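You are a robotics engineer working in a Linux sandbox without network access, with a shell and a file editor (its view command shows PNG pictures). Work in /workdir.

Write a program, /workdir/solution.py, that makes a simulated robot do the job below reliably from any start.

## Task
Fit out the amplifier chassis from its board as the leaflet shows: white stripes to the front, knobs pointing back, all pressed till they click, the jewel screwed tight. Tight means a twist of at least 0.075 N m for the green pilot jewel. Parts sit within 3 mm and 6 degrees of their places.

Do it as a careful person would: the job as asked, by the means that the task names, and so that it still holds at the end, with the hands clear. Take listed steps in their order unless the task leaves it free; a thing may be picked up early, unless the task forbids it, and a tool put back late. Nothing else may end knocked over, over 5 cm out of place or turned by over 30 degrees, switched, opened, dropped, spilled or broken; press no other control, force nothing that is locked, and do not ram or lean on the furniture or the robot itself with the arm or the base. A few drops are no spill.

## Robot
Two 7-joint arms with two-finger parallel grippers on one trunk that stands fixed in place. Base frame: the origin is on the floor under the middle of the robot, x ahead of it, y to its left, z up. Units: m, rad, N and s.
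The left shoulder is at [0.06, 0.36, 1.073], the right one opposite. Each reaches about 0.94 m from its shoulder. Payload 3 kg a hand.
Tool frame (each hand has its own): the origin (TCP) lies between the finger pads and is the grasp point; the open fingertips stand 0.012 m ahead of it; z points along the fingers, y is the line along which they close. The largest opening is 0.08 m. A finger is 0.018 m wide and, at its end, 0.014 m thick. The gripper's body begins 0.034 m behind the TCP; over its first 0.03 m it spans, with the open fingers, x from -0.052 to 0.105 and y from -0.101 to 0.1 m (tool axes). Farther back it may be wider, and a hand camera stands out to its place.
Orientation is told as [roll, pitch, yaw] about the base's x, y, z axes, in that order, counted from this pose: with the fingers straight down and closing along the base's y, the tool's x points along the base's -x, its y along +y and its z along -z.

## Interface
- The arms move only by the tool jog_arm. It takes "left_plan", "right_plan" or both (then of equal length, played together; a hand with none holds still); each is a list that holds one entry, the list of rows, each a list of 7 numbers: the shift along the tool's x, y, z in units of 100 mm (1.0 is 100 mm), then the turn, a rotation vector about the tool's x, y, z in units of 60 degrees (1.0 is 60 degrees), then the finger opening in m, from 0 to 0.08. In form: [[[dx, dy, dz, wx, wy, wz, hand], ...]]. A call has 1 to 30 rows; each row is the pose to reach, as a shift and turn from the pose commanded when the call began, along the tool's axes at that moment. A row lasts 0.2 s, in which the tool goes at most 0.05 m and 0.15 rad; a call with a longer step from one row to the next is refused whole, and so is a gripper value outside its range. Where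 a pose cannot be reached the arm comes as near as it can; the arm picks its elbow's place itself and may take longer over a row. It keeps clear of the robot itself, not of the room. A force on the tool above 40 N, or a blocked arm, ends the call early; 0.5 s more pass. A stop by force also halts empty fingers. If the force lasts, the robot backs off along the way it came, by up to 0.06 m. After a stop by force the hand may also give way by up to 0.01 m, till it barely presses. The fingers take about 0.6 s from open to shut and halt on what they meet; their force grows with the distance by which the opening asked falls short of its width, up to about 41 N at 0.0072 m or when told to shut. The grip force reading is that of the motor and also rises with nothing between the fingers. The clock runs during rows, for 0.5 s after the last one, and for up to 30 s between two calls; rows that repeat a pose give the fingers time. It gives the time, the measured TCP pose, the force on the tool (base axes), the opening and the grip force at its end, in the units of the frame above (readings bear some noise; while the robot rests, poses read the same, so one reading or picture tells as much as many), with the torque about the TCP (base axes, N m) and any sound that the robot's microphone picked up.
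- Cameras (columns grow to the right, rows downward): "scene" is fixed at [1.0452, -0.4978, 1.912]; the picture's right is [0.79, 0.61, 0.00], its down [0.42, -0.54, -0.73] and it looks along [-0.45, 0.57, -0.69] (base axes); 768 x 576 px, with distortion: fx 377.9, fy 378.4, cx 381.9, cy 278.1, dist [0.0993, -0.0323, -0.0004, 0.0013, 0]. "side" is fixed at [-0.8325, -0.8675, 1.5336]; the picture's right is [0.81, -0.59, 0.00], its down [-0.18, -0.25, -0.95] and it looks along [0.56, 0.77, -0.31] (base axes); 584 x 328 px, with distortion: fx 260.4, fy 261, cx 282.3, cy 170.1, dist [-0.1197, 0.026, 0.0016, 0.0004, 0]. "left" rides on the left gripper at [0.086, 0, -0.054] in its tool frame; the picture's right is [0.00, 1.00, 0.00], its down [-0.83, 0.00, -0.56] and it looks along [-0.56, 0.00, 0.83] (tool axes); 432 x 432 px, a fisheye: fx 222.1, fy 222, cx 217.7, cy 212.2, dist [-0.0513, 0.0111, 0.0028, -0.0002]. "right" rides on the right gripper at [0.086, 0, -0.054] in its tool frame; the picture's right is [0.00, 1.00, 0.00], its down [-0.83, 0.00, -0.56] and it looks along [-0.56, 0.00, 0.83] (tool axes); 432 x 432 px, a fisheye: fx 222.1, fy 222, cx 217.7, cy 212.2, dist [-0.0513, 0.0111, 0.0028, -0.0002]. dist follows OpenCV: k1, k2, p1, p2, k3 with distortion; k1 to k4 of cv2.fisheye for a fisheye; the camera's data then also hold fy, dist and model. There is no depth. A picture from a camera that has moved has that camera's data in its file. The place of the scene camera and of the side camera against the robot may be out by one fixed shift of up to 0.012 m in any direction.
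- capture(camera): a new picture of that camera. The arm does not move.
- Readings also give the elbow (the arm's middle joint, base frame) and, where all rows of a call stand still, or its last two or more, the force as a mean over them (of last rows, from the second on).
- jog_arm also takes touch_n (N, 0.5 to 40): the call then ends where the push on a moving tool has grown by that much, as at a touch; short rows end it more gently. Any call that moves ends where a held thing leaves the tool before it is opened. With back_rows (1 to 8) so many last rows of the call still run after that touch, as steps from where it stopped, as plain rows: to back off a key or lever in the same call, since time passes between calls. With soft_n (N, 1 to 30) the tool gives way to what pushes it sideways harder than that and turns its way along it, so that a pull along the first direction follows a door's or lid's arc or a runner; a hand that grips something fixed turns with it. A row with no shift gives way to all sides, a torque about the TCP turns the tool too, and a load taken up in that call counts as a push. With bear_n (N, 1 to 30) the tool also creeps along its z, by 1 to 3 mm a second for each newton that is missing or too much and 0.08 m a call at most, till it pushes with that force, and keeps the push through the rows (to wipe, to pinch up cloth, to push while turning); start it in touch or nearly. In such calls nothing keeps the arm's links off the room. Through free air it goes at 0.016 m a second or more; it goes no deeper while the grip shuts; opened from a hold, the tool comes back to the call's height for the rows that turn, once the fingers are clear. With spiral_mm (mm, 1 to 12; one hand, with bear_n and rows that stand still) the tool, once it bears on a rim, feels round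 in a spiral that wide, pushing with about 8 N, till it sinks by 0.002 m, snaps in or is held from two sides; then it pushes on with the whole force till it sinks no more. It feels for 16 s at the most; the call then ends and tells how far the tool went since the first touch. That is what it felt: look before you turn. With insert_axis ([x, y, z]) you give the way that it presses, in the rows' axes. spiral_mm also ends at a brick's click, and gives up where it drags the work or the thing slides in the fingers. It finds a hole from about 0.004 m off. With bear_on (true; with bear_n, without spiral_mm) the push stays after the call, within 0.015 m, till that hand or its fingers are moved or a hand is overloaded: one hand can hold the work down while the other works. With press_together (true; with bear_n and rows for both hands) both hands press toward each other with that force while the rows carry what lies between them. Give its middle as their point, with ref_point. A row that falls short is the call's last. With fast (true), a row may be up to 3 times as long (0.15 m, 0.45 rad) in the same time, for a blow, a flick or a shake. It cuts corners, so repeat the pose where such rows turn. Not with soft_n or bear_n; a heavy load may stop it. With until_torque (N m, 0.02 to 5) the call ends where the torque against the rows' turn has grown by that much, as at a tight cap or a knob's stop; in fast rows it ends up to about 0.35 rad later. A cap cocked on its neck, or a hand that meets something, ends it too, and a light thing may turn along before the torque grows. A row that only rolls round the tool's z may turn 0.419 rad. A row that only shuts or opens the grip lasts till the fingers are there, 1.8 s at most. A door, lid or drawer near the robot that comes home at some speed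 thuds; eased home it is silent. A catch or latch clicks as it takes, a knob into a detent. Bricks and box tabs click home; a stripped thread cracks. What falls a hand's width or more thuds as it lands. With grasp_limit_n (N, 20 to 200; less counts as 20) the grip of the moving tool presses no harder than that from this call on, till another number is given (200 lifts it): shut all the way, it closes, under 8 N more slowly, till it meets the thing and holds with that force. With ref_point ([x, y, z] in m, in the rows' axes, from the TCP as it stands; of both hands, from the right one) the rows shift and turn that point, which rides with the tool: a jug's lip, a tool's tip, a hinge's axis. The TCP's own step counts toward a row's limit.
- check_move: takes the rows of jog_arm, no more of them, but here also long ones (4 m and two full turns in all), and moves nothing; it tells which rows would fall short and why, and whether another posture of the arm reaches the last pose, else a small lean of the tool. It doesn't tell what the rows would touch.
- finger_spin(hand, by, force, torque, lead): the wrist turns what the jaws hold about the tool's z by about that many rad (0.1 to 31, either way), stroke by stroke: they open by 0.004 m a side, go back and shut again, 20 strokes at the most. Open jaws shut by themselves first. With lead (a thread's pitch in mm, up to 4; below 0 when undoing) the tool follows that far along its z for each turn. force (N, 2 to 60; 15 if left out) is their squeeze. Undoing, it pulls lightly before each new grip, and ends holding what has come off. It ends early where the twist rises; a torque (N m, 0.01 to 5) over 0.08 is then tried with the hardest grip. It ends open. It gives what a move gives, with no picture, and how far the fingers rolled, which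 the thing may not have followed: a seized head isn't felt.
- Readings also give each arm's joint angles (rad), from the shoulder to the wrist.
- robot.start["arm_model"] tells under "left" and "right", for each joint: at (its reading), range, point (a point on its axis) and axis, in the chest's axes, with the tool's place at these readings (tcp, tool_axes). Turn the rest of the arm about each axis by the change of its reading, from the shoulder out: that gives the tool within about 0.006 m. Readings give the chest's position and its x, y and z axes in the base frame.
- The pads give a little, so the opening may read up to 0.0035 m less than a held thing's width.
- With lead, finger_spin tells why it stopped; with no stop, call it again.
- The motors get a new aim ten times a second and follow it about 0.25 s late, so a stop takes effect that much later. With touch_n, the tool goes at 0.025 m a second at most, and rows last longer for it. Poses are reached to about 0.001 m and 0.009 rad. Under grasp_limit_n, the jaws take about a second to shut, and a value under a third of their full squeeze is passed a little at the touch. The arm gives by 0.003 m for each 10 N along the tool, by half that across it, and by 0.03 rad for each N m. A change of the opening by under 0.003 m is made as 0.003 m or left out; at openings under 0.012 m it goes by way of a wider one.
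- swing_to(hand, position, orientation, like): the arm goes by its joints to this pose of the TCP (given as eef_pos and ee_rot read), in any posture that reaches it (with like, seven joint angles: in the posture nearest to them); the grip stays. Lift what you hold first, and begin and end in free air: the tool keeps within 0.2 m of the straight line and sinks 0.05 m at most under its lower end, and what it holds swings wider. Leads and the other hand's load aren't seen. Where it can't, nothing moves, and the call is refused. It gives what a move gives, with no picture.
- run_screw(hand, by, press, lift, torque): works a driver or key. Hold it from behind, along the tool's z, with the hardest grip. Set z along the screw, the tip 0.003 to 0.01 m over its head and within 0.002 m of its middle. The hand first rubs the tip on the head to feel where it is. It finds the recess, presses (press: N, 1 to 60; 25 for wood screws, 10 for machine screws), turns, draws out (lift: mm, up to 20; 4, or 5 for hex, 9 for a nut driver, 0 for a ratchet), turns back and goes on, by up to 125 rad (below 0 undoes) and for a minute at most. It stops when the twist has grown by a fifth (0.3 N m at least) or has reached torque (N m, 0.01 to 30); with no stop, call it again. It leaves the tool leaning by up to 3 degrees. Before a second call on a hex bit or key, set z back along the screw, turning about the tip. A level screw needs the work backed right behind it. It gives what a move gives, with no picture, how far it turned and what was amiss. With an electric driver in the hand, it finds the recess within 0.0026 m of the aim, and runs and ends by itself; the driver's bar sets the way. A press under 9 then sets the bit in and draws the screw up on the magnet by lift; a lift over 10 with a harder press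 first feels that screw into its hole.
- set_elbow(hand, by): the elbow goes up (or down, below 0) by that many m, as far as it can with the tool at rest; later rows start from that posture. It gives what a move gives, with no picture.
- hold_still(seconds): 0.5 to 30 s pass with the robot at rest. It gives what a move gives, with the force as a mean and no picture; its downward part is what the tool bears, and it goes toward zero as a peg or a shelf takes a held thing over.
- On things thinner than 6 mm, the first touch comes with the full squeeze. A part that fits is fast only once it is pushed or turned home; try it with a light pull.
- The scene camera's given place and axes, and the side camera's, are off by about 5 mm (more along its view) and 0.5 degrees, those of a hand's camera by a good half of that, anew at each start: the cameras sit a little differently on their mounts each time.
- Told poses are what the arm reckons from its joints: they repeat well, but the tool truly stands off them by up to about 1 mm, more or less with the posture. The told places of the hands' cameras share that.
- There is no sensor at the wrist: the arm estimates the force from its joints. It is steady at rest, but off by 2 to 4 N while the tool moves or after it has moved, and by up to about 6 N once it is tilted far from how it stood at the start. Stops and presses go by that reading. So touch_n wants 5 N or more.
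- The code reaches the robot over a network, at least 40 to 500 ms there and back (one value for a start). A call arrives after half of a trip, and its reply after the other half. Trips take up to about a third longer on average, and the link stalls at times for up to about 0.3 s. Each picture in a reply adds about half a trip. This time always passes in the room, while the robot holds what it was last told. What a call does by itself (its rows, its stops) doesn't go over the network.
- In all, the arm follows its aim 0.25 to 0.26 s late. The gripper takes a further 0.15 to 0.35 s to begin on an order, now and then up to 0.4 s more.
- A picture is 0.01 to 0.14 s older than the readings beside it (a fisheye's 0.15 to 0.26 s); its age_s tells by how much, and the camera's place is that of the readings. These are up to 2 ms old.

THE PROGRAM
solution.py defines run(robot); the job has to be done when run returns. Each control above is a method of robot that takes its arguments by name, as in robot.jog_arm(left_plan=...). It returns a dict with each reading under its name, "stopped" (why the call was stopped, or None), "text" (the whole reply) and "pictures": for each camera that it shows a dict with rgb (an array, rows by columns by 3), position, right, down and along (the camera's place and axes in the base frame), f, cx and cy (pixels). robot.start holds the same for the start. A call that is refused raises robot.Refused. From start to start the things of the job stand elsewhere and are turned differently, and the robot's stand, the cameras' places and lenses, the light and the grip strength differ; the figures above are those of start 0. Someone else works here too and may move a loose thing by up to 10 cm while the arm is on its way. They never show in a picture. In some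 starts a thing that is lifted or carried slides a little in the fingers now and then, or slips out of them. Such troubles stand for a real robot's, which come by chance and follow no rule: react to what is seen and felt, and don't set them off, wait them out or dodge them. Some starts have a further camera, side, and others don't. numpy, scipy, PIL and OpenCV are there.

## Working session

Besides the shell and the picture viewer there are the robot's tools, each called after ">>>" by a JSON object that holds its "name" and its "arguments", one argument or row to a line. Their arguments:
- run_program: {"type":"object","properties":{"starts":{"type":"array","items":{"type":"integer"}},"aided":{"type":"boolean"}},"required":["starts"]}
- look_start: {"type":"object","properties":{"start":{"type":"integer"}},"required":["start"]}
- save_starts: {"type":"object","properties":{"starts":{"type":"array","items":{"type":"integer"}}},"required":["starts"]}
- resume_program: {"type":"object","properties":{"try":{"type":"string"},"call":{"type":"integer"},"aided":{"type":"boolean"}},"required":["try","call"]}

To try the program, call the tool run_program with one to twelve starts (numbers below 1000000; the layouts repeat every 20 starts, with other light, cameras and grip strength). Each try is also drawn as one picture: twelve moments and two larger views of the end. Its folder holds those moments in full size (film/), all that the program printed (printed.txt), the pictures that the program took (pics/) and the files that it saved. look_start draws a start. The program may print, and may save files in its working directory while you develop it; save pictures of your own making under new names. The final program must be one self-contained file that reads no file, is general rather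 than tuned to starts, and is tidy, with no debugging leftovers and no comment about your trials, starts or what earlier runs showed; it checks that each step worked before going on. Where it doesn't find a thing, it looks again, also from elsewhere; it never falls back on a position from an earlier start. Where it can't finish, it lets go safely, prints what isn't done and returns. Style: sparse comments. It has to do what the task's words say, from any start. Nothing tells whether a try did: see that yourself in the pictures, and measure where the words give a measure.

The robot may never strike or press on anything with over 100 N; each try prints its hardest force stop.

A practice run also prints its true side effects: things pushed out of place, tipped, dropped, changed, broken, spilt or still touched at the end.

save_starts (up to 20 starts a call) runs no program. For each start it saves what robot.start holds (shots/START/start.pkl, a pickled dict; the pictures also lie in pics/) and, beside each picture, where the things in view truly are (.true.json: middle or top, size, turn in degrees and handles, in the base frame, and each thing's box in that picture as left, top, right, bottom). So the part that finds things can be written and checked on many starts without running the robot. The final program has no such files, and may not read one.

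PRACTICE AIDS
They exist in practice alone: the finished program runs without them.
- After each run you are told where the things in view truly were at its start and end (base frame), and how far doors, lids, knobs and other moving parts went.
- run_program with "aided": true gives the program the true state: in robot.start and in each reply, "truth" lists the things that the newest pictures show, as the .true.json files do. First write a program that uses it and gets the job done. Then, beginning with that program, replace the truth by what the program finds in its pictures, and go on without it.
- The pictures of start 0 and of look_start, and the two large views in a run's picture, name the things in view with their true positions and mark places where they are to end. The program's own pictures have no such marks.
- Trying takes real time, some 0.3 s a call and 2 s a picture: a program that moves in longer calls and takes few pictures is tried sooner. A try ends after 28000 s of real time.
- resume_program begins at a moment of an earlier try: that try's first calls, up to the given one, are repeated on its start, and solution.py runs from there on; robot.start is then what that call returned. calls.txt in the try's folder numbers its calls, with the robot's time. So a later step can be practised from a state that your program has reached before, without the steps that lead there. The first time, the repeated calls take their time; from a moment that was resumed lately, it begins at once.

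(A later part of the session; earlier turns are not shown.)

```bash
cd /workdir; cat dev/p2_arm.py; cat dev/p5_scene.py
```

```text
# ---------------------------------------------------------------- the arms

class Arm:
    def __init__(self, robot, side):
        self.robot, self.side = robot, side
        self.sign = 1 if side == 'left' else -1
        self.shoulder = np.array([0.06, 0.36 * self.sign, 1.073])
        self.camera = Camera()
        self.reply = robot.start
        self.opening = min(self.width, 0.08)
        self.clicked = False
        self.load = self.source = None
        self.pose = self.measured()

    @property
    def width(self):
        return self.reply[f'{self.side}_width']

    def holds(self, kind):
        return self.opening == 0 and 1.3 * kind.radius < self.width < 2.6 * kind.radius

    def measured(self):
        back, roll, yaw = Rotation.from_euler('xyz', self.reply[f'{self.side}_ee_rot']).as_euler('yxz')
        return pose_at(self.reply[f'{self.side}_eef_pos'], self.wound(yaw), -back, roll)

    def wound(self, yaw):
        """The same yaw within the wrist's range."""
        middle = rad(-45) * self.sign
        return middle + wrap(yaw - middle)

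    def reach(self, poses):
        """Metres left before the arm is stretched out; below 0 also where the wrist runs out of turn."""
        x, y, z = np.moveaxis(tool_axes(poses), -1, 0)
        arm = poses[..., :3] - 0.207 * z - self.shoulder
        along = (arm * z).sum(-1)
        across = arm - along[..., None] * z
        rough = poses[..., 3] - np.arctan2(arm[..., 1], arm[..., 0])
        twist = self.sign * (rough + wrap(np.arctan2(-(across * y).sum(-1), -(across * x).sum(-1)) - rough))
        free = (twist > rad(-195)) & (twist < rad(105)) & (along < 0.2)
        return np.where(free, 0.7194 - np.hypot(np.linalg.norm(across, axis=-1) - 0.088, along), -1)

    def shape(self):
        held = [outline(self.load.part.kind, self.load.seat, self.load.axis)] if self.load else []
        return np.vstack([PALM, *fingers(max(self.opening, self.width)), *held])

    def note(self, reply):
        self.reply = reply
        self.clicked |= 'snap' in str(reply.get('heard'))
        if self.load and not self.holds(self.load.part.kind):
            self.pose = self.measured()
            part, self.load, (seat, _) = self.load.part, None, self.load.at(self.pose)
            part.seat = seat
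            raise Setback(f'the {part.kind.name} slipped out of the fingers')

    def play(self, poses, **options):
        """Runs through the poses, one a row; False if that ended early."""
        for first in range(0, len(poses), 30):
            batch, axes = np.array(poses[first:first + 30]), tool_axes(self.pose)
            turns = Rotation.from_matrix(axes.T @ tool_axes(batch)).as_rotvec() / rad(60)
            rows = np.c_[(batch[:, :3] - self.pose[:3]) @ axes * 10, turns, np.full(len(batch), self.opening)]
            self.note(self.robot.jog_arm(**{f'{self.side}_plan': [rows.tolist()]}, **options))
            stop = self.reply['stopped']
            if stop and "on the row's line" in stop:
                way = unit(batch[-1, :3] - self.pose[:3])
                self.pose = shifted(self.pose, way * ((self.measured() - self.pose)[:3] @ way))
                return False
            if stop or 'bear_n' in options or 'out of reach' in self.reply['text']:
                self.pose = self.measured()
                return False
            self.pose = batch[-1]
        return True

    def move(self, *stations, step=0.035, rest=1, **options):
        """Straight lines through the stations; one that is repeated makes a pause."""
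        poses = [self.pose]
        for station in stations:
            way = station - poses[-1]
            count = int(np.ceil(max(np.linalg.norm(way[:3]) / step, np.linalg.norm(way[3:]) / 0.125, 1)))
            poses += list(np.linspace(poses[-1], station, count + 1)[1:])
        return self.play(poses[1:] + poses[-1:] * rest, **options)

    def shift(self, by, step=0.015, **options):
        return self.move(shifted(self.pose, by), step=step, **options)

    def settle(self):
        """In free air: takes out what is left between the pose asked for and the one measured."""
        goal = self.pose
        for _ in range(2):
            miss = self.measured() - goal
            if np.linalg.norm(miss[:3]) < 0.0008 and np.linalg.norm(miss[3:]) < 0.008:
                break
            self.pose = self.measured()
            self.move(goal)

    def jaws(self, opening):
        self.opening = opening
        self.play([self.pose])

    def feel_round(self, force, width_mm):
        self.play([self.pose] * 3, bear_n=force, spiral_mm=width_mm, insert_axis=(-UP @ tool_axes(self.pose)).tolist())

    def spin(self, angle, force, torque):
        """Turns what stands between the fingers on its thread; True if the twist rose to that torque."""
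        self.note(self.robot.finger_spin(hand=self.side, by=angle, force=force, torque=torque, lead=THREAD_PITCH * 1000))
        self.pose = self.measured()
        return 'rose' in self.reply['text']

    def look(self):
        picture = self.robot.capture(camera=self.side)['pictures'][self.side]
        return View(picture, self.camera).without(placed(self.measured(), box) for box in in_the_way(self.width))


# ---------------------------------------------------------------- what stands where

CELL = 0.0015
MAP = plan_grid(0.33, 0.75, CELL)
MARGINS = (0.0015, 0.003, 0.006, 0.009, 0.012)


def levels(points):
    """Heights of deck, board or bench under points of the chassis frame."""
    return np.select([inside(points, (0, 0), DECK), inside(points, *BOARD)], [0, BOARD_LEVEL], BENCH_LEVEL)


def cells(points):
    return np.clip(np.rint((points[..., :2] - MAP[0, 0, :2]) / CELL), 0, np.subtract(MAP.shape[:2], 1)).astype(int)


class Relief:
    """A height map of things to keep clear of."""

    def __init__(self, chassis, heights):
        self.chassis, self.grown = chassis, {0: np.float32(heights)}

    def gaps(self, points, margin):
        """How far the points are over all that lies within the margin of them."""
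        if margin not in self.grown:
            disc = cv2.getStructuringElement(cv2.MORPH_ELLIPSE, (2 * round(margin / CELL) + 1,) * 2)
            self.grown[margin] = cv2.dilate(self.grown[0], disc)
        points = self.chassis.local(points)
        return points[..., 2] - self.grown[margin][tuple(np.moveaxis(cells(points), -1, 0))]

    def room(self, poses, opening):
        """The widest margin that the hand keeps at each pose."""
        tips, room = np.vstack(fingers(opening)), np.zeros(len(poses))
        left = np.arange(len(poses))
        for margin in MARGINS:
            for shape, above in ((tips, 0.001), (PALM, margin)):
                if len(left):
                    left = left[self.gaps(placed(poses[left], shape), margin).min(-1) > above]
            room[left] = margin
        return room

    def rise(self, poses, shape):
        """How far each pose has to go up for the shape to pass freely."""
        return np.maximum(0.014 - self.gaps(placed(poses, shape), 0.006).min(-1), 0)

    def route(self, arm, goal, shape):
        """Stations to the goal: up, across and down, bowed toward the robot where that is lower or easier to reach."""
        way, best = goal - arm.pose, None
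        count = int(max(np.linalg.norm(way[:3]) / 0.028, np.linalg.norm(way[3:]) / 0.12)) + 1
        shares = np.linspace(0, 1, 3 * count + 1)
        for bow in (0, 0.03, 0.06, 0.1):
            line = arm.pose + np.outer(shares, way)
            line[:, 0] -= np.minimum(bow * np.abs(np.sin(np.pi * shares)) ** 0.7, self.chassis.local(line[:, :3])[:, 0].clip(-0.08) + 0.08)
            rise = self.rise(line, shape)
            floor = (line[:, 2] + rise)[rise > 0].max(initial=line[:, 2].min())
            line[:, 2] = np.maximum(line[:, 2], floor)
            cost = floor + 0.4 * bow + 10 * max(0, 0.008 - arm.reach(line).min())
            if best is None or cost < best[0]:
                best = cost, line[::3]
        first, *line = best[1]
        return ([first, first] if first[2] > arm.pose[2] else []) + line + ([line[-1], goal] if line[-1][2] > goal[2] + 1e-6 else [])


class Scene:
    def __init__(self, chassis):
        self.chassis, self.leaflet = chassis, None
        self.parts = [Part(kind) for kind, _, _ in STEPS]
        self.cups = []
        self.marks = []

    def strayed(self):
        return [part for part in self.parts if not part.known and part.seat is not None]

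    def loose(self, kind):
        parts = [part for part in self.parts if part.kind is kind and part.known and not part.fitted]
        return sorted(parts, key=lambda part: apart(part.seat, self.chassis.origin))

    def follow(self, view):
        """The board can slide on the bench, with all that is on it."""
        slid = drift(view, self.chassis, self.marks)
        if slid is not None:
            old, new = self.chassis, Frame(self.chassis.origin + [*slid[:2] / 2, 0], self.chassis.yaw + slid[2] / 3)
            for part in self.parts:
                if part.known:
                    part.seat = new.world(old.local(part.seat))
            self.chassis = new

    def relief(self, *without, clutter=True):
        heights = levels(MAP)
        for centre, half, top in TRANSFORMERS:
            heights[inside(MAP, centre, half)] = top
        if clutter:
            behind = MAP[..., 0] - BOARD[0][0] - BOARD[1][0]
            heights[behind > 0.055] = BENCH_LEVEL + 0.09
            heights[(behind > 0.13) | ((behind > 0.055) & (np.abs(MAP[..., 1]) > BOARD[1][1] + 0.04))] = BENCH_LEVEL + 0.25
        if self.leaflet:
            depth, width, height = LEAFLET
            points = self.leaflet.local(self.chassis.world(MAP))
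            panel = BENCH_LEVEL + height * np.minimum(points[..., 0] / depth + 0.52, 1)
            heights = np.where(inside(points, (0.02, 0), (depth / 2 + 0.022, width / 2)), np.maximum(heights, panel), heights)
        discs = ([(*p, OCTAL_TOP, 0.017) for p in OCTALS] + [(*p, NOVAL_TOP, 0.0125) for p in NOVALS]
                 + [(*p, 0.014, 0.004) for p in SHAFTS] + [(*PILOT, 0.010, 0.007)] + [(*cup, 0.014) for cup in self.cups])
        for part in self.parts:
            if part.known and part not in without:
                kind, lean = part.kind, np.hypot(*part.axis[:2])
                ends = np.linspace(lean * kind.radius / 2 - kind.pins, kind.height - lean * kind.radius / 2, 20)
                discs += [(*p, kind.radius) for p in self.chassis.local(part.seat + np.outer(ends, part.axis) + lean * kind.radius * UP)]
        tops = np.full(heights.shape, -1, np.float32)
        for *centre, top, radius in sorted(discs, key=lambda disc: disc[2]):
            cv2.circle(tops, cells(np.array(centre))[::-1].tolist(), round(radius / CELL), top, -1)
        return Relief(self.chassis, np.maximum(heights, tops))

    def rests(self, part):
        """Free places where the part can stand."""
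        kind = part.kind
        if kind.cup:
            spots = [cup for cup in self.cups if abs(cup[2] - BOARD_LEVEL - kind.cup) < 0.001]
        else:
            spots = ([(PILOT[0], y, 0) for y in (-0.005, 0.025, 0.055)]
                     + [(x, side * y, BOARD_LEVEL) for x in (-0.085, -0.05) for y in (0.26, 0.32) for side in (1, -1)])
        spots = self.chassis.world(np.reshape(spots, (-1, 3)))
        return spots[self.relief(part).gaps(spots, kind.radius + 0.006) > -0.003]

    def standing(self, kind, spots):
        seats = self.chassis.world(spots + np.outer(levels(spots) + kind.cup, UP))
        return seats, np.tile(UP, (len(seats), 1))

    def lying(self, kind, spots):
        """Poses on its side, resting on whatever is highest to either side of its middle."""
        angles = rad(np.arange(0, 360, 15))
        middles = np.repeat(self.chassis.world(spots) * [1, 1, 0], len(angles), 0)
        ways = np.tile(ring(UP, angles), (len(spots), 1))
        offsets = np.linspace(-0.45, 0.45, 6) * kind.height
        relief = self.relief(*(part for part in self.parts if part.known and part.upright), clutter=False)
        ground = -relief.gaps(middles[:, None] + offsets[:, None] * ways[:, None], 0.003)
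        a, b = np.array(list(product(range(3), range(3, 6)))).T
        slopes = (ground[:, b] - ground[:, a]) / (offsets[b] - offsets[a])
        heights = ground[:, a] - slopes * offsets[a]
        highest = np.arange(len(ground)), heights.argmax(1)
        axes = unit(ways + np.outer(slopes[highest], UP))
        return middles + np.outer(heights[highest] + kind.radius, UP) - axes * kind.height / 2, axes

    def masked(self, views, *but):
        bodies = [outline(p.kind, p.seat, p.axis) for p in self.parts if p.known and p not in but]
        return [view.without(bodies) for view in views]

    def read_mark(self, part, views):
        if part.kind.keyed and part.upright:
            part.readings += [read_turn(part.kind, view, part.seat, UP) for view in views]

    def check(self, views):
        """Loose parts that the views should show and do not are no longer known."""
        for part in self.parts:
            if part.known and not part.fitted:
                pose = part.seat[None], part.axis[None]
                clear = [v for v, m in zip(views, self.masked(views, part)) if evidence(part.kind, m, *pose)[2] > 0.7
                         and np.linalg.norm(v.eye - part.seat) < 0.26 and not self.screened(v, part)]
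                if clear and refine(part.kind, clear, part.seat, part.axis, 0.0015 * np.eye(3), rounds=4, count=60, colour_weight=1)[0] < GONE:
                    part.known = False

    def screened(self, view, part):
        ray = self.chassis.local(np.linspace(part.seat + 0.004 * UP, view.eye, 40))
        return (ray[:, 2] < levels(ray)).any() or any((inside(ray, c, h) & (ray[:, 2] < top)).any() for c, h, top in TRANSFORMERS)

    def search(self, views, centre, half, fallen=True):
        """Looks for the parts that are not known, within a rectangle of the chassis frame."""
        spots = plan_grid(*half, 0.004).reshape(-1, 3) + [*centre, 0]
        spots = spots[inside(spots, BOARD[0], np.add(BOARD[1], 0.05))]
        for side_on in (False, True)[:1 + fallen]:
            for kind in (CAN, POWER, RECTIFIER, SHIELD, KNOB, JEWEL, PREAMP):
                missing = [part for part in self.parts if part.kind is kind and not part.known]
                if not missing:
                    continue
                masked = self.masked(views)
                poses = self.lying(kind, spots) if side_on else self.standing(kind, spots)
                found = []
                for seat, axis in hunt(kind, masked, *poses, len(missing) + (7 if side_on else 2)):
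                    shifts, leans = (np.eye(3), 0.08 * ring(axis, rad([0, 90]))) if side_on else (np.eye(3)[:2], ())
                    found.append(refine(kind, masked, seat, axis, 0.002 * shifts, leans, kind.height / 2, colour_weight=1))
                for score, seat, axis in sorted(found, key=lambda f: -f[0]):
                    middle = seat + axis * kind.height / 2
                    taken = any(p.known and apart(p.middle, middle) < 0.9 * (kind.radius + p.kind.radius) for p in self.parts)
                    if missing and score > FOUND and not taken:
                        missing[-1].put(seat, axis)
                        self.read_mark(missing.pop(), views)


FOUND, GONE = 0.78, 0.5
```

```bash
cd /workdir; cat dev/p6_job.py
```

```text
# ---------------------------------------------------------------- choosing grips

NOTCH = rad(5)
YAWS, TILTS = np.arange(-36, 36) * NOTCH, np.arange(-2, 7) * NOTCH
SUMS = (np.arange(72)[:, None] + np.arange(72)) % 72
EASY = 0.005


@dataclass
class Leg:
    """One carry of an upright part, to a rest or, where that is None, to its place."""
    arm: Arm
    tilt: float
    take: float
    put: float
    turn: float
    rest: np.ndarray = None


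def ease(arms, relief, kind, seat, skew=0.0):
    """How well a hand fits round an upright part at that seat, by arm, tilt and yaw; 0 where it does not."""
    poses = lattice(*(seat + kind.grip * UP)[:, None], TILTS, YAWS + skew, [0.0])[0, 0, 0, :, :, 0][..., [0, 1, 2, 4, 3, 5]]
    reached = np.array([np.minimum(arm.reach(poses), arm.reach(shifted(poses, 0.07 * UP))) > 0.008 for arm in arms])
    wanted, room = reached.any(0) & (np.abs(YAWS) < rad(121)), np.zeros(poses.shape[:2])
    room[wanted] = relief.room(poses[wanted], kind.opening)
    return reached * (room > 0) * (room + 0.004 - 0.0008 * np.abs(YAWS) - 0.003 * np.abs(TILTS)[:, None])


def grips(here, there):
    """Ease of a carry by arm, tilt, the notches that it turns the part, and the yaw of the grip."""
    return np.minimum(here[:, :, None], there[:, :, SUMS])


def next_leg(arms, scene, part, goal, turn, direct):
    """The first of up to three carries that bring the part, now at that turn, to its place the right way round."""
    kind, relief = part.kind, scene.relief(part)
    notches = round((turn - scene.chassis.yaw) / NOTCH) % 72
    skew = wrap(turn - notches * NOTCH)
    start, end = ease(arms, relief, kind, part.seat, skew), ease(arms, relief, kind, goal, scene.chassis.yaw)
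    if kind is JEWEL:
        end[:, TILTS != 0] = 0
    arrived = (np.arange(72) == 0) | (not kind.keyed)

    def onward(here, there, worth):
        return np.minimum(grips(here, there).max((0, 1, 3)), worth[SUMS]).max(1)

    def best(options):
        worth, rest, there, later = max(((onward(start, there, later)[notches], rest, there, later)
                                         for rest, there, later in options), key=lambda option: option[0])
        table = (grips(start, there) + 0.01 * (start[:, :, None] + there[:, :, SUMS])) * (later[SUMS[notches]] > worth - 1e-6)[:, None]
        side, tilt, swing, yaw = np.unravel_index(table.argmax(), table.shape)
        return worth, Leg(arms[side], TILTS[tilt], YAWS[yaw] + skew, YAWS[SUMS[swing, yaw]] + scene.chassis.yaw,
                          SUMS[notches, swing] * NOTCH + scene.chassis.yaw, rest)

    worth, leg = best([(None, end, arrived * 1.0)]) if direct else (0, None)
    if worth < EASY and len(rests := scene.rests(part)):
        tables = [ease(arms, relief, kind, rest, scene.chassis.yaw) for rest in rests]
        after = [onward(table, end, arrived * 1.0) for table in tables]
        longer = [np.max([onward(table, *then) for then in zip(tables, after)], 0) for table in tables]
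        for later in (after, longer):
            relay = best(zip(rests, tables, later))
            if worth < EASY and relay[0] > worth + 0.001:
                worth, leg = relay
    return leg if worth > 0 else None


def side_grips(arms, scene, part):
    """(arm, pose) of the easiest grip on a part that lies or leans; None if there is no room for one."""
    kind, relief, found = part.kind, scene.relief(part), []
    level = unit(np.cross(UP, part.axis))
    heights = np.arange(0.022, kind.height - 0.011, 0.004)
    for arm, sign, roll, slack in product(arms, (1, -1), rad([0, -10, 10, -20, 20]), rad([0, -12, 12])):
        across = sign * (np.cos(roll) * level + np.sin(roll) * np.cross(part.axis, level))
        yaw = arm.wound(np.arctan2(-across[0], across[1]) + slack)
        slope = np.arcsin(part.axis @ yawed(yaw)[:, 0])
        height, lean, back = lattice(heights, rad(np.arange(-24, 25, 8)), [0, 0.003, 0.006]).reshape(-1, 3).T
        poses = np.c_[part.seat + np.outer(height, part.axis), 0 * lean + yaw, slope + lean, 0 * lean + np.arcsin(across[2])]
        poses = backed(poses, back[:, None])
        wanted = (np.minimum(arm.reach(poses), arm.reach(shifted(poses, 0.08 * UP))) > 0.008) & (back < 0.017 - 0.7 * kind.radius)
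        room = np.zeros(len(poses))
        room[wanted] = np.minimum(*(relief.room(backed(poses[wanted], by), kind.opening) for by in (0, 0.025)))
        worth = (room > 0) * (np.minimum(room, 0.009) + 0.012 - 0.4 * back - 0.08 * np.abs(height - kind.height / 2)
                              - 0.003 * np.abs(lean) - 0.004 * abs(roll) - 0.01 * abs(slack) - 0.0005 * abs(yaw))
        found.append((worth.max(), arm, poses[worth.argmax()]))
    worth, *grip = max(found, key=lambda f: f[0])
    return grip if worth > 0 else None


# ---------------------------------------------------------------- the job

class Job:
    def __init__(self, robot):
        self.arms = [Arm(robot, 'left'), Arm(robot, 'right')]
        self.scene = None

    def other(self, arm):
        return self.arms[arm is self.arms[0]]

    # ---- getting about

    def go(self, arm, goal):
        if not arm.move(*self.scene.relief().route(arm, goal, arm.shape())):
            raise Setback(f'the {arm.side} arm was stopped on its way')
        arm.settle()

    def park(self, arm):
        rest = pose_at((0.55, 0.3 * arm.sign, self.scene.chassis.origin[2] + 0.18))
        if np.linalg.norm(arm.pose - rest) > 0.01:
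            self.go(arm, rest)

    def travel(self, arm, goal):
        self.park(self.other(arm))
        self.go(arm, goal)

    def look_round(self, point, arm=None, yaws=(60, 0, -60)):
        """Views of a point of the chassis frame from several sides."""
        point = self.scene.chassis.at(point, 0.105)
        arm = arm or min(self.arms, key=lambda a: apart(a.shoulder, point))
        arm.opening = 0.08
        offsets = np.insert(lattice(np.arange(-0.12, 0.03, 0.02), np.arange(-0.12, 0.13, 0.02), [0.0], rad([0, 10, 20]), [0.0]).reshape(-1, 5), 3, 0, 1)
        relief, views = self.scene.relief(), []
        for yaw in sorted(rad(yaws), reverse=arm.pose[3] > 0):
            poses = pose_at(point, self.scene.chassis.yaw + yaw) + offsets
            rise = relief.rise(poses, arm.shape())
            poses[:, 2] += rise
            cost = np.linalg.norm(offsets[:, :2], axis=1) + 2 * rise + 0.06 * offsets[:, 4] + (arm.reach(poses) < 0.012)
            self.travel(arm, poses[cost.argmin()])
            views.append(arm.look())
        return views

    # ---- finding things

    def find_chassis(self):
        for x in (0.62, 0.7, 0.52):
            for arm in self.arms:
                arm.move(pose_at((x, 0.2 * arm.sign, 1.18)), rest=2)
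            views = [arm.look() for arm in self.arms]
            match, chassis = spot_chassis(views)
            if match > 0.5:
                self.scene = Scene(chassis)
                self.place_leaflet(views)
                return
        raise Trouble('the chassis was not found')

    def place_leaflet(self, views):
        contrast, leaflet = spot_leaflet(views, self.scene.chassis)
        if contrast > 0.35:
            self.scene.leaflet = leaflet

    def calibrate(self, views, level=None):
        for slack in (0.02, 0.006, 0.003)[level is not None:]:
            seen = [s for view in views for s in sightings(view, self.scene.chassis, socket_marks(), slack)]
            if len(seen) < 2 * len(views):
                raise Setback('too few sockets showed')
            self.scene.chassis, misses = adjust(self.scene.chassis, seen, [arm.camera.mount for arm in self.arms], level)
        if np.median(misses) > 1:
            raise Setback('the sockets did not fit the chassis')

    def feel_deck(self, arm):
        arm.opening = 0.0
        self.travel(arm, pose_at(self.scene.chassis.at((PILOT[0], -0.01), 0.03), self.scene.chassis.yaw))
        if arm.shift(-0.032 * UP, step=0.003, rest=0, touch_n=6):
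            raise Setback('the deck was not felt')
        level = arm.measured()[2] - 0.012
        arm.shift(0.03 * UP)
        return level

    def survey(self):
        self.find_chassis()
        views = [v for arm in self.arms[::-1] for v in self.look_round((0, 0.09 * arm.sign), arm)]
        self.calibrate(views)
        self.calibrate(views, self.feel_deck(self.arms[0]))
        scene = self.scene
        balance(views, scene.chassis)
        scene.marks = socket_marks() + printed_marks(views, scene.chassis)
        self.place_leaflet(views)
        for sign in (1, -1):
            scene.search(self.look_round((0, 0.27 * sign)), (BOARD[0][0], 0.275 * sign), (BOARD[1][0], 0.085), fallen=False)
        scene.cups = [scene.chassis.local(part.seat) for part in scene.parts if part.known and part.kind.cup]
        return True

    def seek(self, kind):
        """Looks for what has strayed where it was last seen, then all over the board."""
        scene = self.scene
        last = [scene.chassis.local(part.seat)[:2] for part in scene.strayed()]
        for centre in last + [(x, y) for x in (0.04, -0.08) for y in (0.28, 0.1, -0.1, -0.28)]:
            if scene.strayed() or not scene.loose(kind):
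                views = self.look_round(centre)
                scene.check(views)
                scene.search(views, centre, (0.12, 0.12))
        for part in scene.strayed():
            part.seat = None

    # ---- handling

    def take(self, arm, part, pose, lead):
        """Goes in along lead, grips the part and lifts it a little."""
        kind = part.kind
        arm.move(shifted(pose, -lead))
        part.known = False
        if not arm.move(pose, step=0.005, touch_n=7) and np.linalg.norm((arm.measured() - pose)[:3]) > 0.003:
            arm.move(shifted(pose, -lead))
            raise Setback(f'the hand met something on its way to the {kind.name}')
        arm.jaws(0.0)
        if not arm.holds(kind):
            arm.jaws(kind.opening)
            arm.move(shifted(pose, -lead))
            raise Setback(f'the grip missed the {kind.name}')
        arm.load, arm.source = Load.held_at(pose, part, part.seat, part.axis), pose
        arm.shift((kind.pins + 0.012) * UP, step=0.006)

    def pick(self, part, leg):
        """Takes an upright part after a close look at it; gives the yaw at which to put it."""
        arm, kind, scene = leg.arm, part.kind, self.scene
        arm.opening = kind.opening
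        self.travel(arm, pose_at(part.seat + (kind.height + 0.035) * UP, leg.take, leg.tilt))
        view = arm.look()
        scene.follow(view)
        scene.check([view])
        score, seat, _ = refine(kind, scene.masked([view], part), part.seat, UP, 0.0015 * np.eye(3)[:2], colour_weight=1)
        part.known &= score > GONE and apart(seat, part.seat) < 0.005
        if scene.strayed():
            raise Setback(f'things round the {kind.name} have moved')
        part.seat = (part.seat + seat) / 2
        scene.read_mark(part, [view])
        turn, weight = part.mark()
        self.take(arm, part, pose_at(part.seat + kind.grip * UP, leg.take, leg.tilt), -(kind.height - kind.grip + 0.016) * UP)
        return leg.put + (wrap(leg.turn - turn - leg.put + leg.take) if weight > LEGIBLE else 0)

    def inspect(self, arm):
        """Sees how the part sits in the hand."""
        view, pose, load = arm.look(), arm.measured(), arm.load
        score, *seen = in_hand(load.part.kind, view, pose, load.at(pose)[1], load.grip)
        if score > 0.35:
            load.correct(Load.held_at(pose, load.part, *seen))
        return view

    def bring(self, arm, seat, yaw, headroom):
        """Holds the part upright over a seat of the chassis frame; gives the pose that has it there."""
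        self.travel(arm, arm.load.pose_for(self.scene.chassis.world(seat) + headroom * UP, yaw))
        self.scene.follow(self.inspect(arm))
        home = arm.load.pose_for(self.scene.chassis.world(seat), yaw)
        arm.move(shifted(home, max(headroom, arm.pose[2] - home[2]) * UP), step=0.01)
        arm.settle()
        return home

    def release(self, arm, kind):
        arm.load = None
        arm.jaws(kind.opening)
        arm.shift((kind.height - kind.grip + 0.03) * UP)
        arm.settle()

    def set_down(self, arm, seat, yaw, mark=(0.0, 0.0)):
        part = arm.load.part
        seat = self.scene.chassis.local(seat)
        home = self.bring(arm, seat, yaw, part.kind.pins + 0.01)
        if arm.move(shifted(home, -0.005 * UP), step=0.004, rest=0, touch_n=6):
            arm.shift(-0.008 * UP, step=0.004, rest=0, touch_n=6)
        if part.kind.cup and arm.measured()[2] > home[2] + 0.004:
            arm.feel_round(8, 4)
        part.put(self.scene.chassis.world(seat) + (arm.measured() - home)[:3] * [1, 1, 0])
        part.readings = [mark]
        self.release(arm, part.kind)

    def put_back(self, arm):
        load = arm.load
        seat, axis = load.at(arm.source)
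        self.travel(arm, shifted(arm.source, (load.part.kind.pins + 0.015) * UP))
        arm.move(shifted(arm.source, -0.003 * UP), step=0.004, rest=0, touch_n=6)
        if load.part.kind.cup and axis[2] > 0.95 and arm.measured()[2] > arm.source[2] + 0.004:
            arm.feel_round(8, 4)
        load.part.seat = seat
        self.release(arm, load.part.kind)

    def press_in(self, arm, seat, yaw):
        kind = arm.load.part.kind
        home = self.bring(arm, seat, yaw, kind.travel + 0.006 + (0.045 if kind is SHIELD else 0))

        def gap():
            return arm.measured()[2] - home[2]

        arm.clicked = False
        arm.move(shifted(home, -0.003 * UP), step=0.004, rest=0, touch_n=6)
        first = gap()
        if kind.travel - 0.003 < first < kind.travel + 0.004:
            arm.shift(-0.02 * UP, step=0.0015, rest=0, touch_n=14)
        if not arm.clicked and gap() > kind.travel - 0.0035 and (gap() > first - 0.0015 or gap() > kind.travel - 0.001):
            arm.feel_round(30 if first < kind.travel + 0.004 else 8, 4)
        if not arm.clicked and gap() > kind.travel - 0.001:
            raise Setback(f'the {kind.name} did not enter its place')
        for force in (30, 40):
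            if not arm.clicked:
                arm.shift(-0.04 * UP, step=0.0015, rest=0, touch_n=force)
        self.release(arm, kind)
        if not arm.clicked:
            self.press_on_top(arm, kind, self.scene.chassis.world(seat), yaw)

    def press_on_top(self, arm, kind, seat, yaw):
        arm.jaws(0.0)
        tilt = arm.pose[4]
        top = backed(pose_at(seat + kind.height * UP, yaw, tilt), 0.012)
        arm.move(shifted(top, (kind.travel + 0.008) * UP))
        arm.move(shifted(top, -0.035 * UP), step=0.002, rest=0, touch_n=40)
        home = arm.measured()[2] < top[2] + 0.002 + 0.009 * abs(tilt)
        arm.shift(0.03 * UP)
        if not (arm.clicked or home):
            raise Trouble(f'the {kind.name} does not click home')

    def screw_on(self, arm, seat, yaw):
        home = self.bring(arm, seat, yaw, JEWEL.travel + 0.006)
        arm.move(shifted(home, -0.003 * UP), step=0.004, rest=0, touch_n=6)
        if arm.measured()[2] > home[2] + 0.001:
            arm.feel_round(8, 3)
        if arm.measured()[2] > home[2] + 0.003:
            raise Setback('the jewel did not go onto its thread')
        start = (arm.measured()[:3] + self.scene.chassis.world(seat) + JEWEL.grip * UP) / 2
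        arm.load = None
        arm.jaws(JEWEL.opening)

        def stroke(turns, angle, force, torque):
            # The hand's body clears the transformer only within a quarter turn from here.
            arm.move(pose_at(start - min(turns, THREAD_TURNS) * THREAD_PITCH * UP, self.scene.chassis.yaw + rad(52)))
            return arm.spin(angle, force, torque)

        for turns in np.arange(0, THREAD_TURNS + 1.5, 0.25):
            if stroke(turns, np.pi / 2, 15, 0.1) and turns >= THREAD_TURNS - 1:
                break
        tight = any([stroke(turns, 0.5, 25, 0.13) for _ in range(2)]) or stroke(turns, 0.5, 25, 0.09)
        self.release(arm, JEWEL)
        if not tight:
            raise Trouble('the jewel does not come tight')

    def hand_over(self, giver, taker, height, yaw, tilt):
        """The taker grips the part at that height over its seat, and the giver draws back."""
        part = giver.load.part
        seat, axis = giver.load.at(giver.pose)
        pose = pose_at(seat + height * axis, yaw, tilt)
        aside = np.array([0, taker.sign, 0])
        taker.opening = part.kind.opening + 0.012
        if not (taker.move(shifted(pose, 0.18 * aside + 0.06 * UP), backed(pose, 0.07), rest=2) and taker.move(pose, step=0.005, touch_n=8)):
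            taker.move(backed(pose, 0.07), shifted(pose, 0.18 * aside + 0.06 * UP))
            raise Setback('the hands could not meet')
        taker.settle()
        taker.jaws(0.0)
        if taker.holds(part.kind):
            taker.load, giver.load = Load.held_at(pose, part, seat, axis), None
        free = taker if giver.load else giver
        free.jaws(part.kind.opening + 0.012)
        free.move(backed(free.pose, 0.07), shifted(backed(free.pose, 0.07), [0, 0.1 * free.sign, 0.02]))
        if giver.load:
            raise Setback('the second hand missed the part')

    def stand_up(self, part):
        """Takes a fallen part by its side; the other hand holds its foot while the first one takes its top."""
        scene, kind = self.scene, part.kind
        grip = side_grips(self.arms, scene, part)
        if grip is None:
            raise Trouble(f'there is no room to take the fallen {kind.name}')
        arm, pose = grip
        other, rests, inward = self.other(arm), scene.rests(part), -arm.sign * np.pi / 2
        tables = np.array([ease([arm], scene.relief(part), kind, rest)[0] for rest in rests])
        rest, tilt, yaw = np.unravel_index(tables.argmax(), tables.shape)
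        arm.opening = kind.opening
        self.travel(arm, backed(pose, 0.05))
        self.take(arm, part, pose, 0.035 * tool_axes(pose)[:, 2])
        meeting = np.array([0.6, 0, scene.chassis.origin[2] + 0.2])
        self.travel(arm, shifted(arm.pose, 0.04 * UP))
        self.inspect(arm)
        self.travel(arm, arm.load.pose_for(meeting, inward * np.sign(arm.load.tilt)))
        self.hand_over(arm, other, min(0.008, arm.load.grip - 0.021), -inward, np.pi / 2)
        self.hand_over(other, arm, kind.grip, inward, TILTS[tilt])
        self.set_down(arm, rests[rest], YAWS[yaw])

    def plan(self, part, seat):
        """The part's next leg; one whose mark does not show has it to the back, and is turned first."""
        scene = self.scene
        if part.kind.keyed and part.mark()[1] < CLEAR:
            scene.read_mark(part, self.look_round(scene.chassis.local(part.seat) - [0.02, 0, 0], yaws=(45, 0, -45)))
        hidden = part.kind.keyed and part.mark()[1] < LEGIBLE
        return next_leg(self.arms, scene, part, scene.chassis.world(seat), np.pi if hidden else part.mark()[0], not hidden)

    def advance(self, kind, seat):
        """Moves a part of that kind one leg on; gives it once it is in its place."""
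        scene = self.scene
        self.seek(kind)
        if not scene.loose(kind):
            raise Trouble(f'no {kind.name} was found')
        relays = []
        for part in scene.loose(kind):
            leg = part.upright and self.plan(part, seat)
            if leg and leg.rest is None:
                break
            relays += [(part, leg)] * bool(leg)
        else:
            if not relays:
                self.stand_up(next(part for part in scene.loose(kind) if not part.upright))
                return None
            part, leg = relays[0]
        yaw = self.pick(part, leg)
        if leg.rest is not None:
            self.set_down(leg.arm, leg.rest, yaw, (leg.turn, min(part.mark()[1], CLEAR) / 2))
            return None
        (self.screw_on if kind is JEWEL else self.press_in)(leg.arm, seat, yaw)
        part.put(scene.chassis.world(seat) - (kind is JEWEL) * THREAD_TURNS * THREAD_PITCH * UP)
        part.fitted = True
        self.confirm(leg.arm, part)
        return part

    def confirm(self, arm, part):
        def shows(views):
            score, seat, _ = refine(part.kind, views, part.seat, UP, 0.001 * np.eye(3)[:2], rounds=4, count=60, colour_weight=1)
            return score > GONE and apart(seat, part.seat) < 0.004

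        if not (shows([arm.look()]) or shows(self.look_round(self.scene.chassis.local(part.seat)))):
            raise Trouble(f'the {part.kind.name} does not show in its place')

    def let_go(self):
        for arm in self.arms:
            if arm.load:
                arm.shift(0.02 * UP, step=0.005)
                self.put_back(arm)

    def persist(self, action, *arguments):
        """Repeats the action until it gives something."""
        for _ in range(12):
            try:
                self.let_go()
                if action(*arguments):
                    return
            except Setback as setback:
                print(f'{setback}; trying again')
        raise Trouble('too many tries failed')

    def stand_clear(self):
        for arm in self.arms:
            self.park(arm)
        return True

    def run(self):
        left = list(STEPS)
        try:
            self.persist(self.survey)
            while left:
                kind, place, height = left[0]
                self.persist(self.advance, kind, np.array([*place, height]))
                print(f'fitted the {left.pop(0)[0].name}')
        except Trouble as trouble:
            print(f'{trouble}; not done:', ', '.join(kind.name for kind, _, _ in left))
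        if self.scene:
            with suppress(Trouble):
                self.persist(self.stand_clear)


LEGIBLE, CLEAR = 0.06, 0.2


def run(robot):
    Job(robot).run()
```

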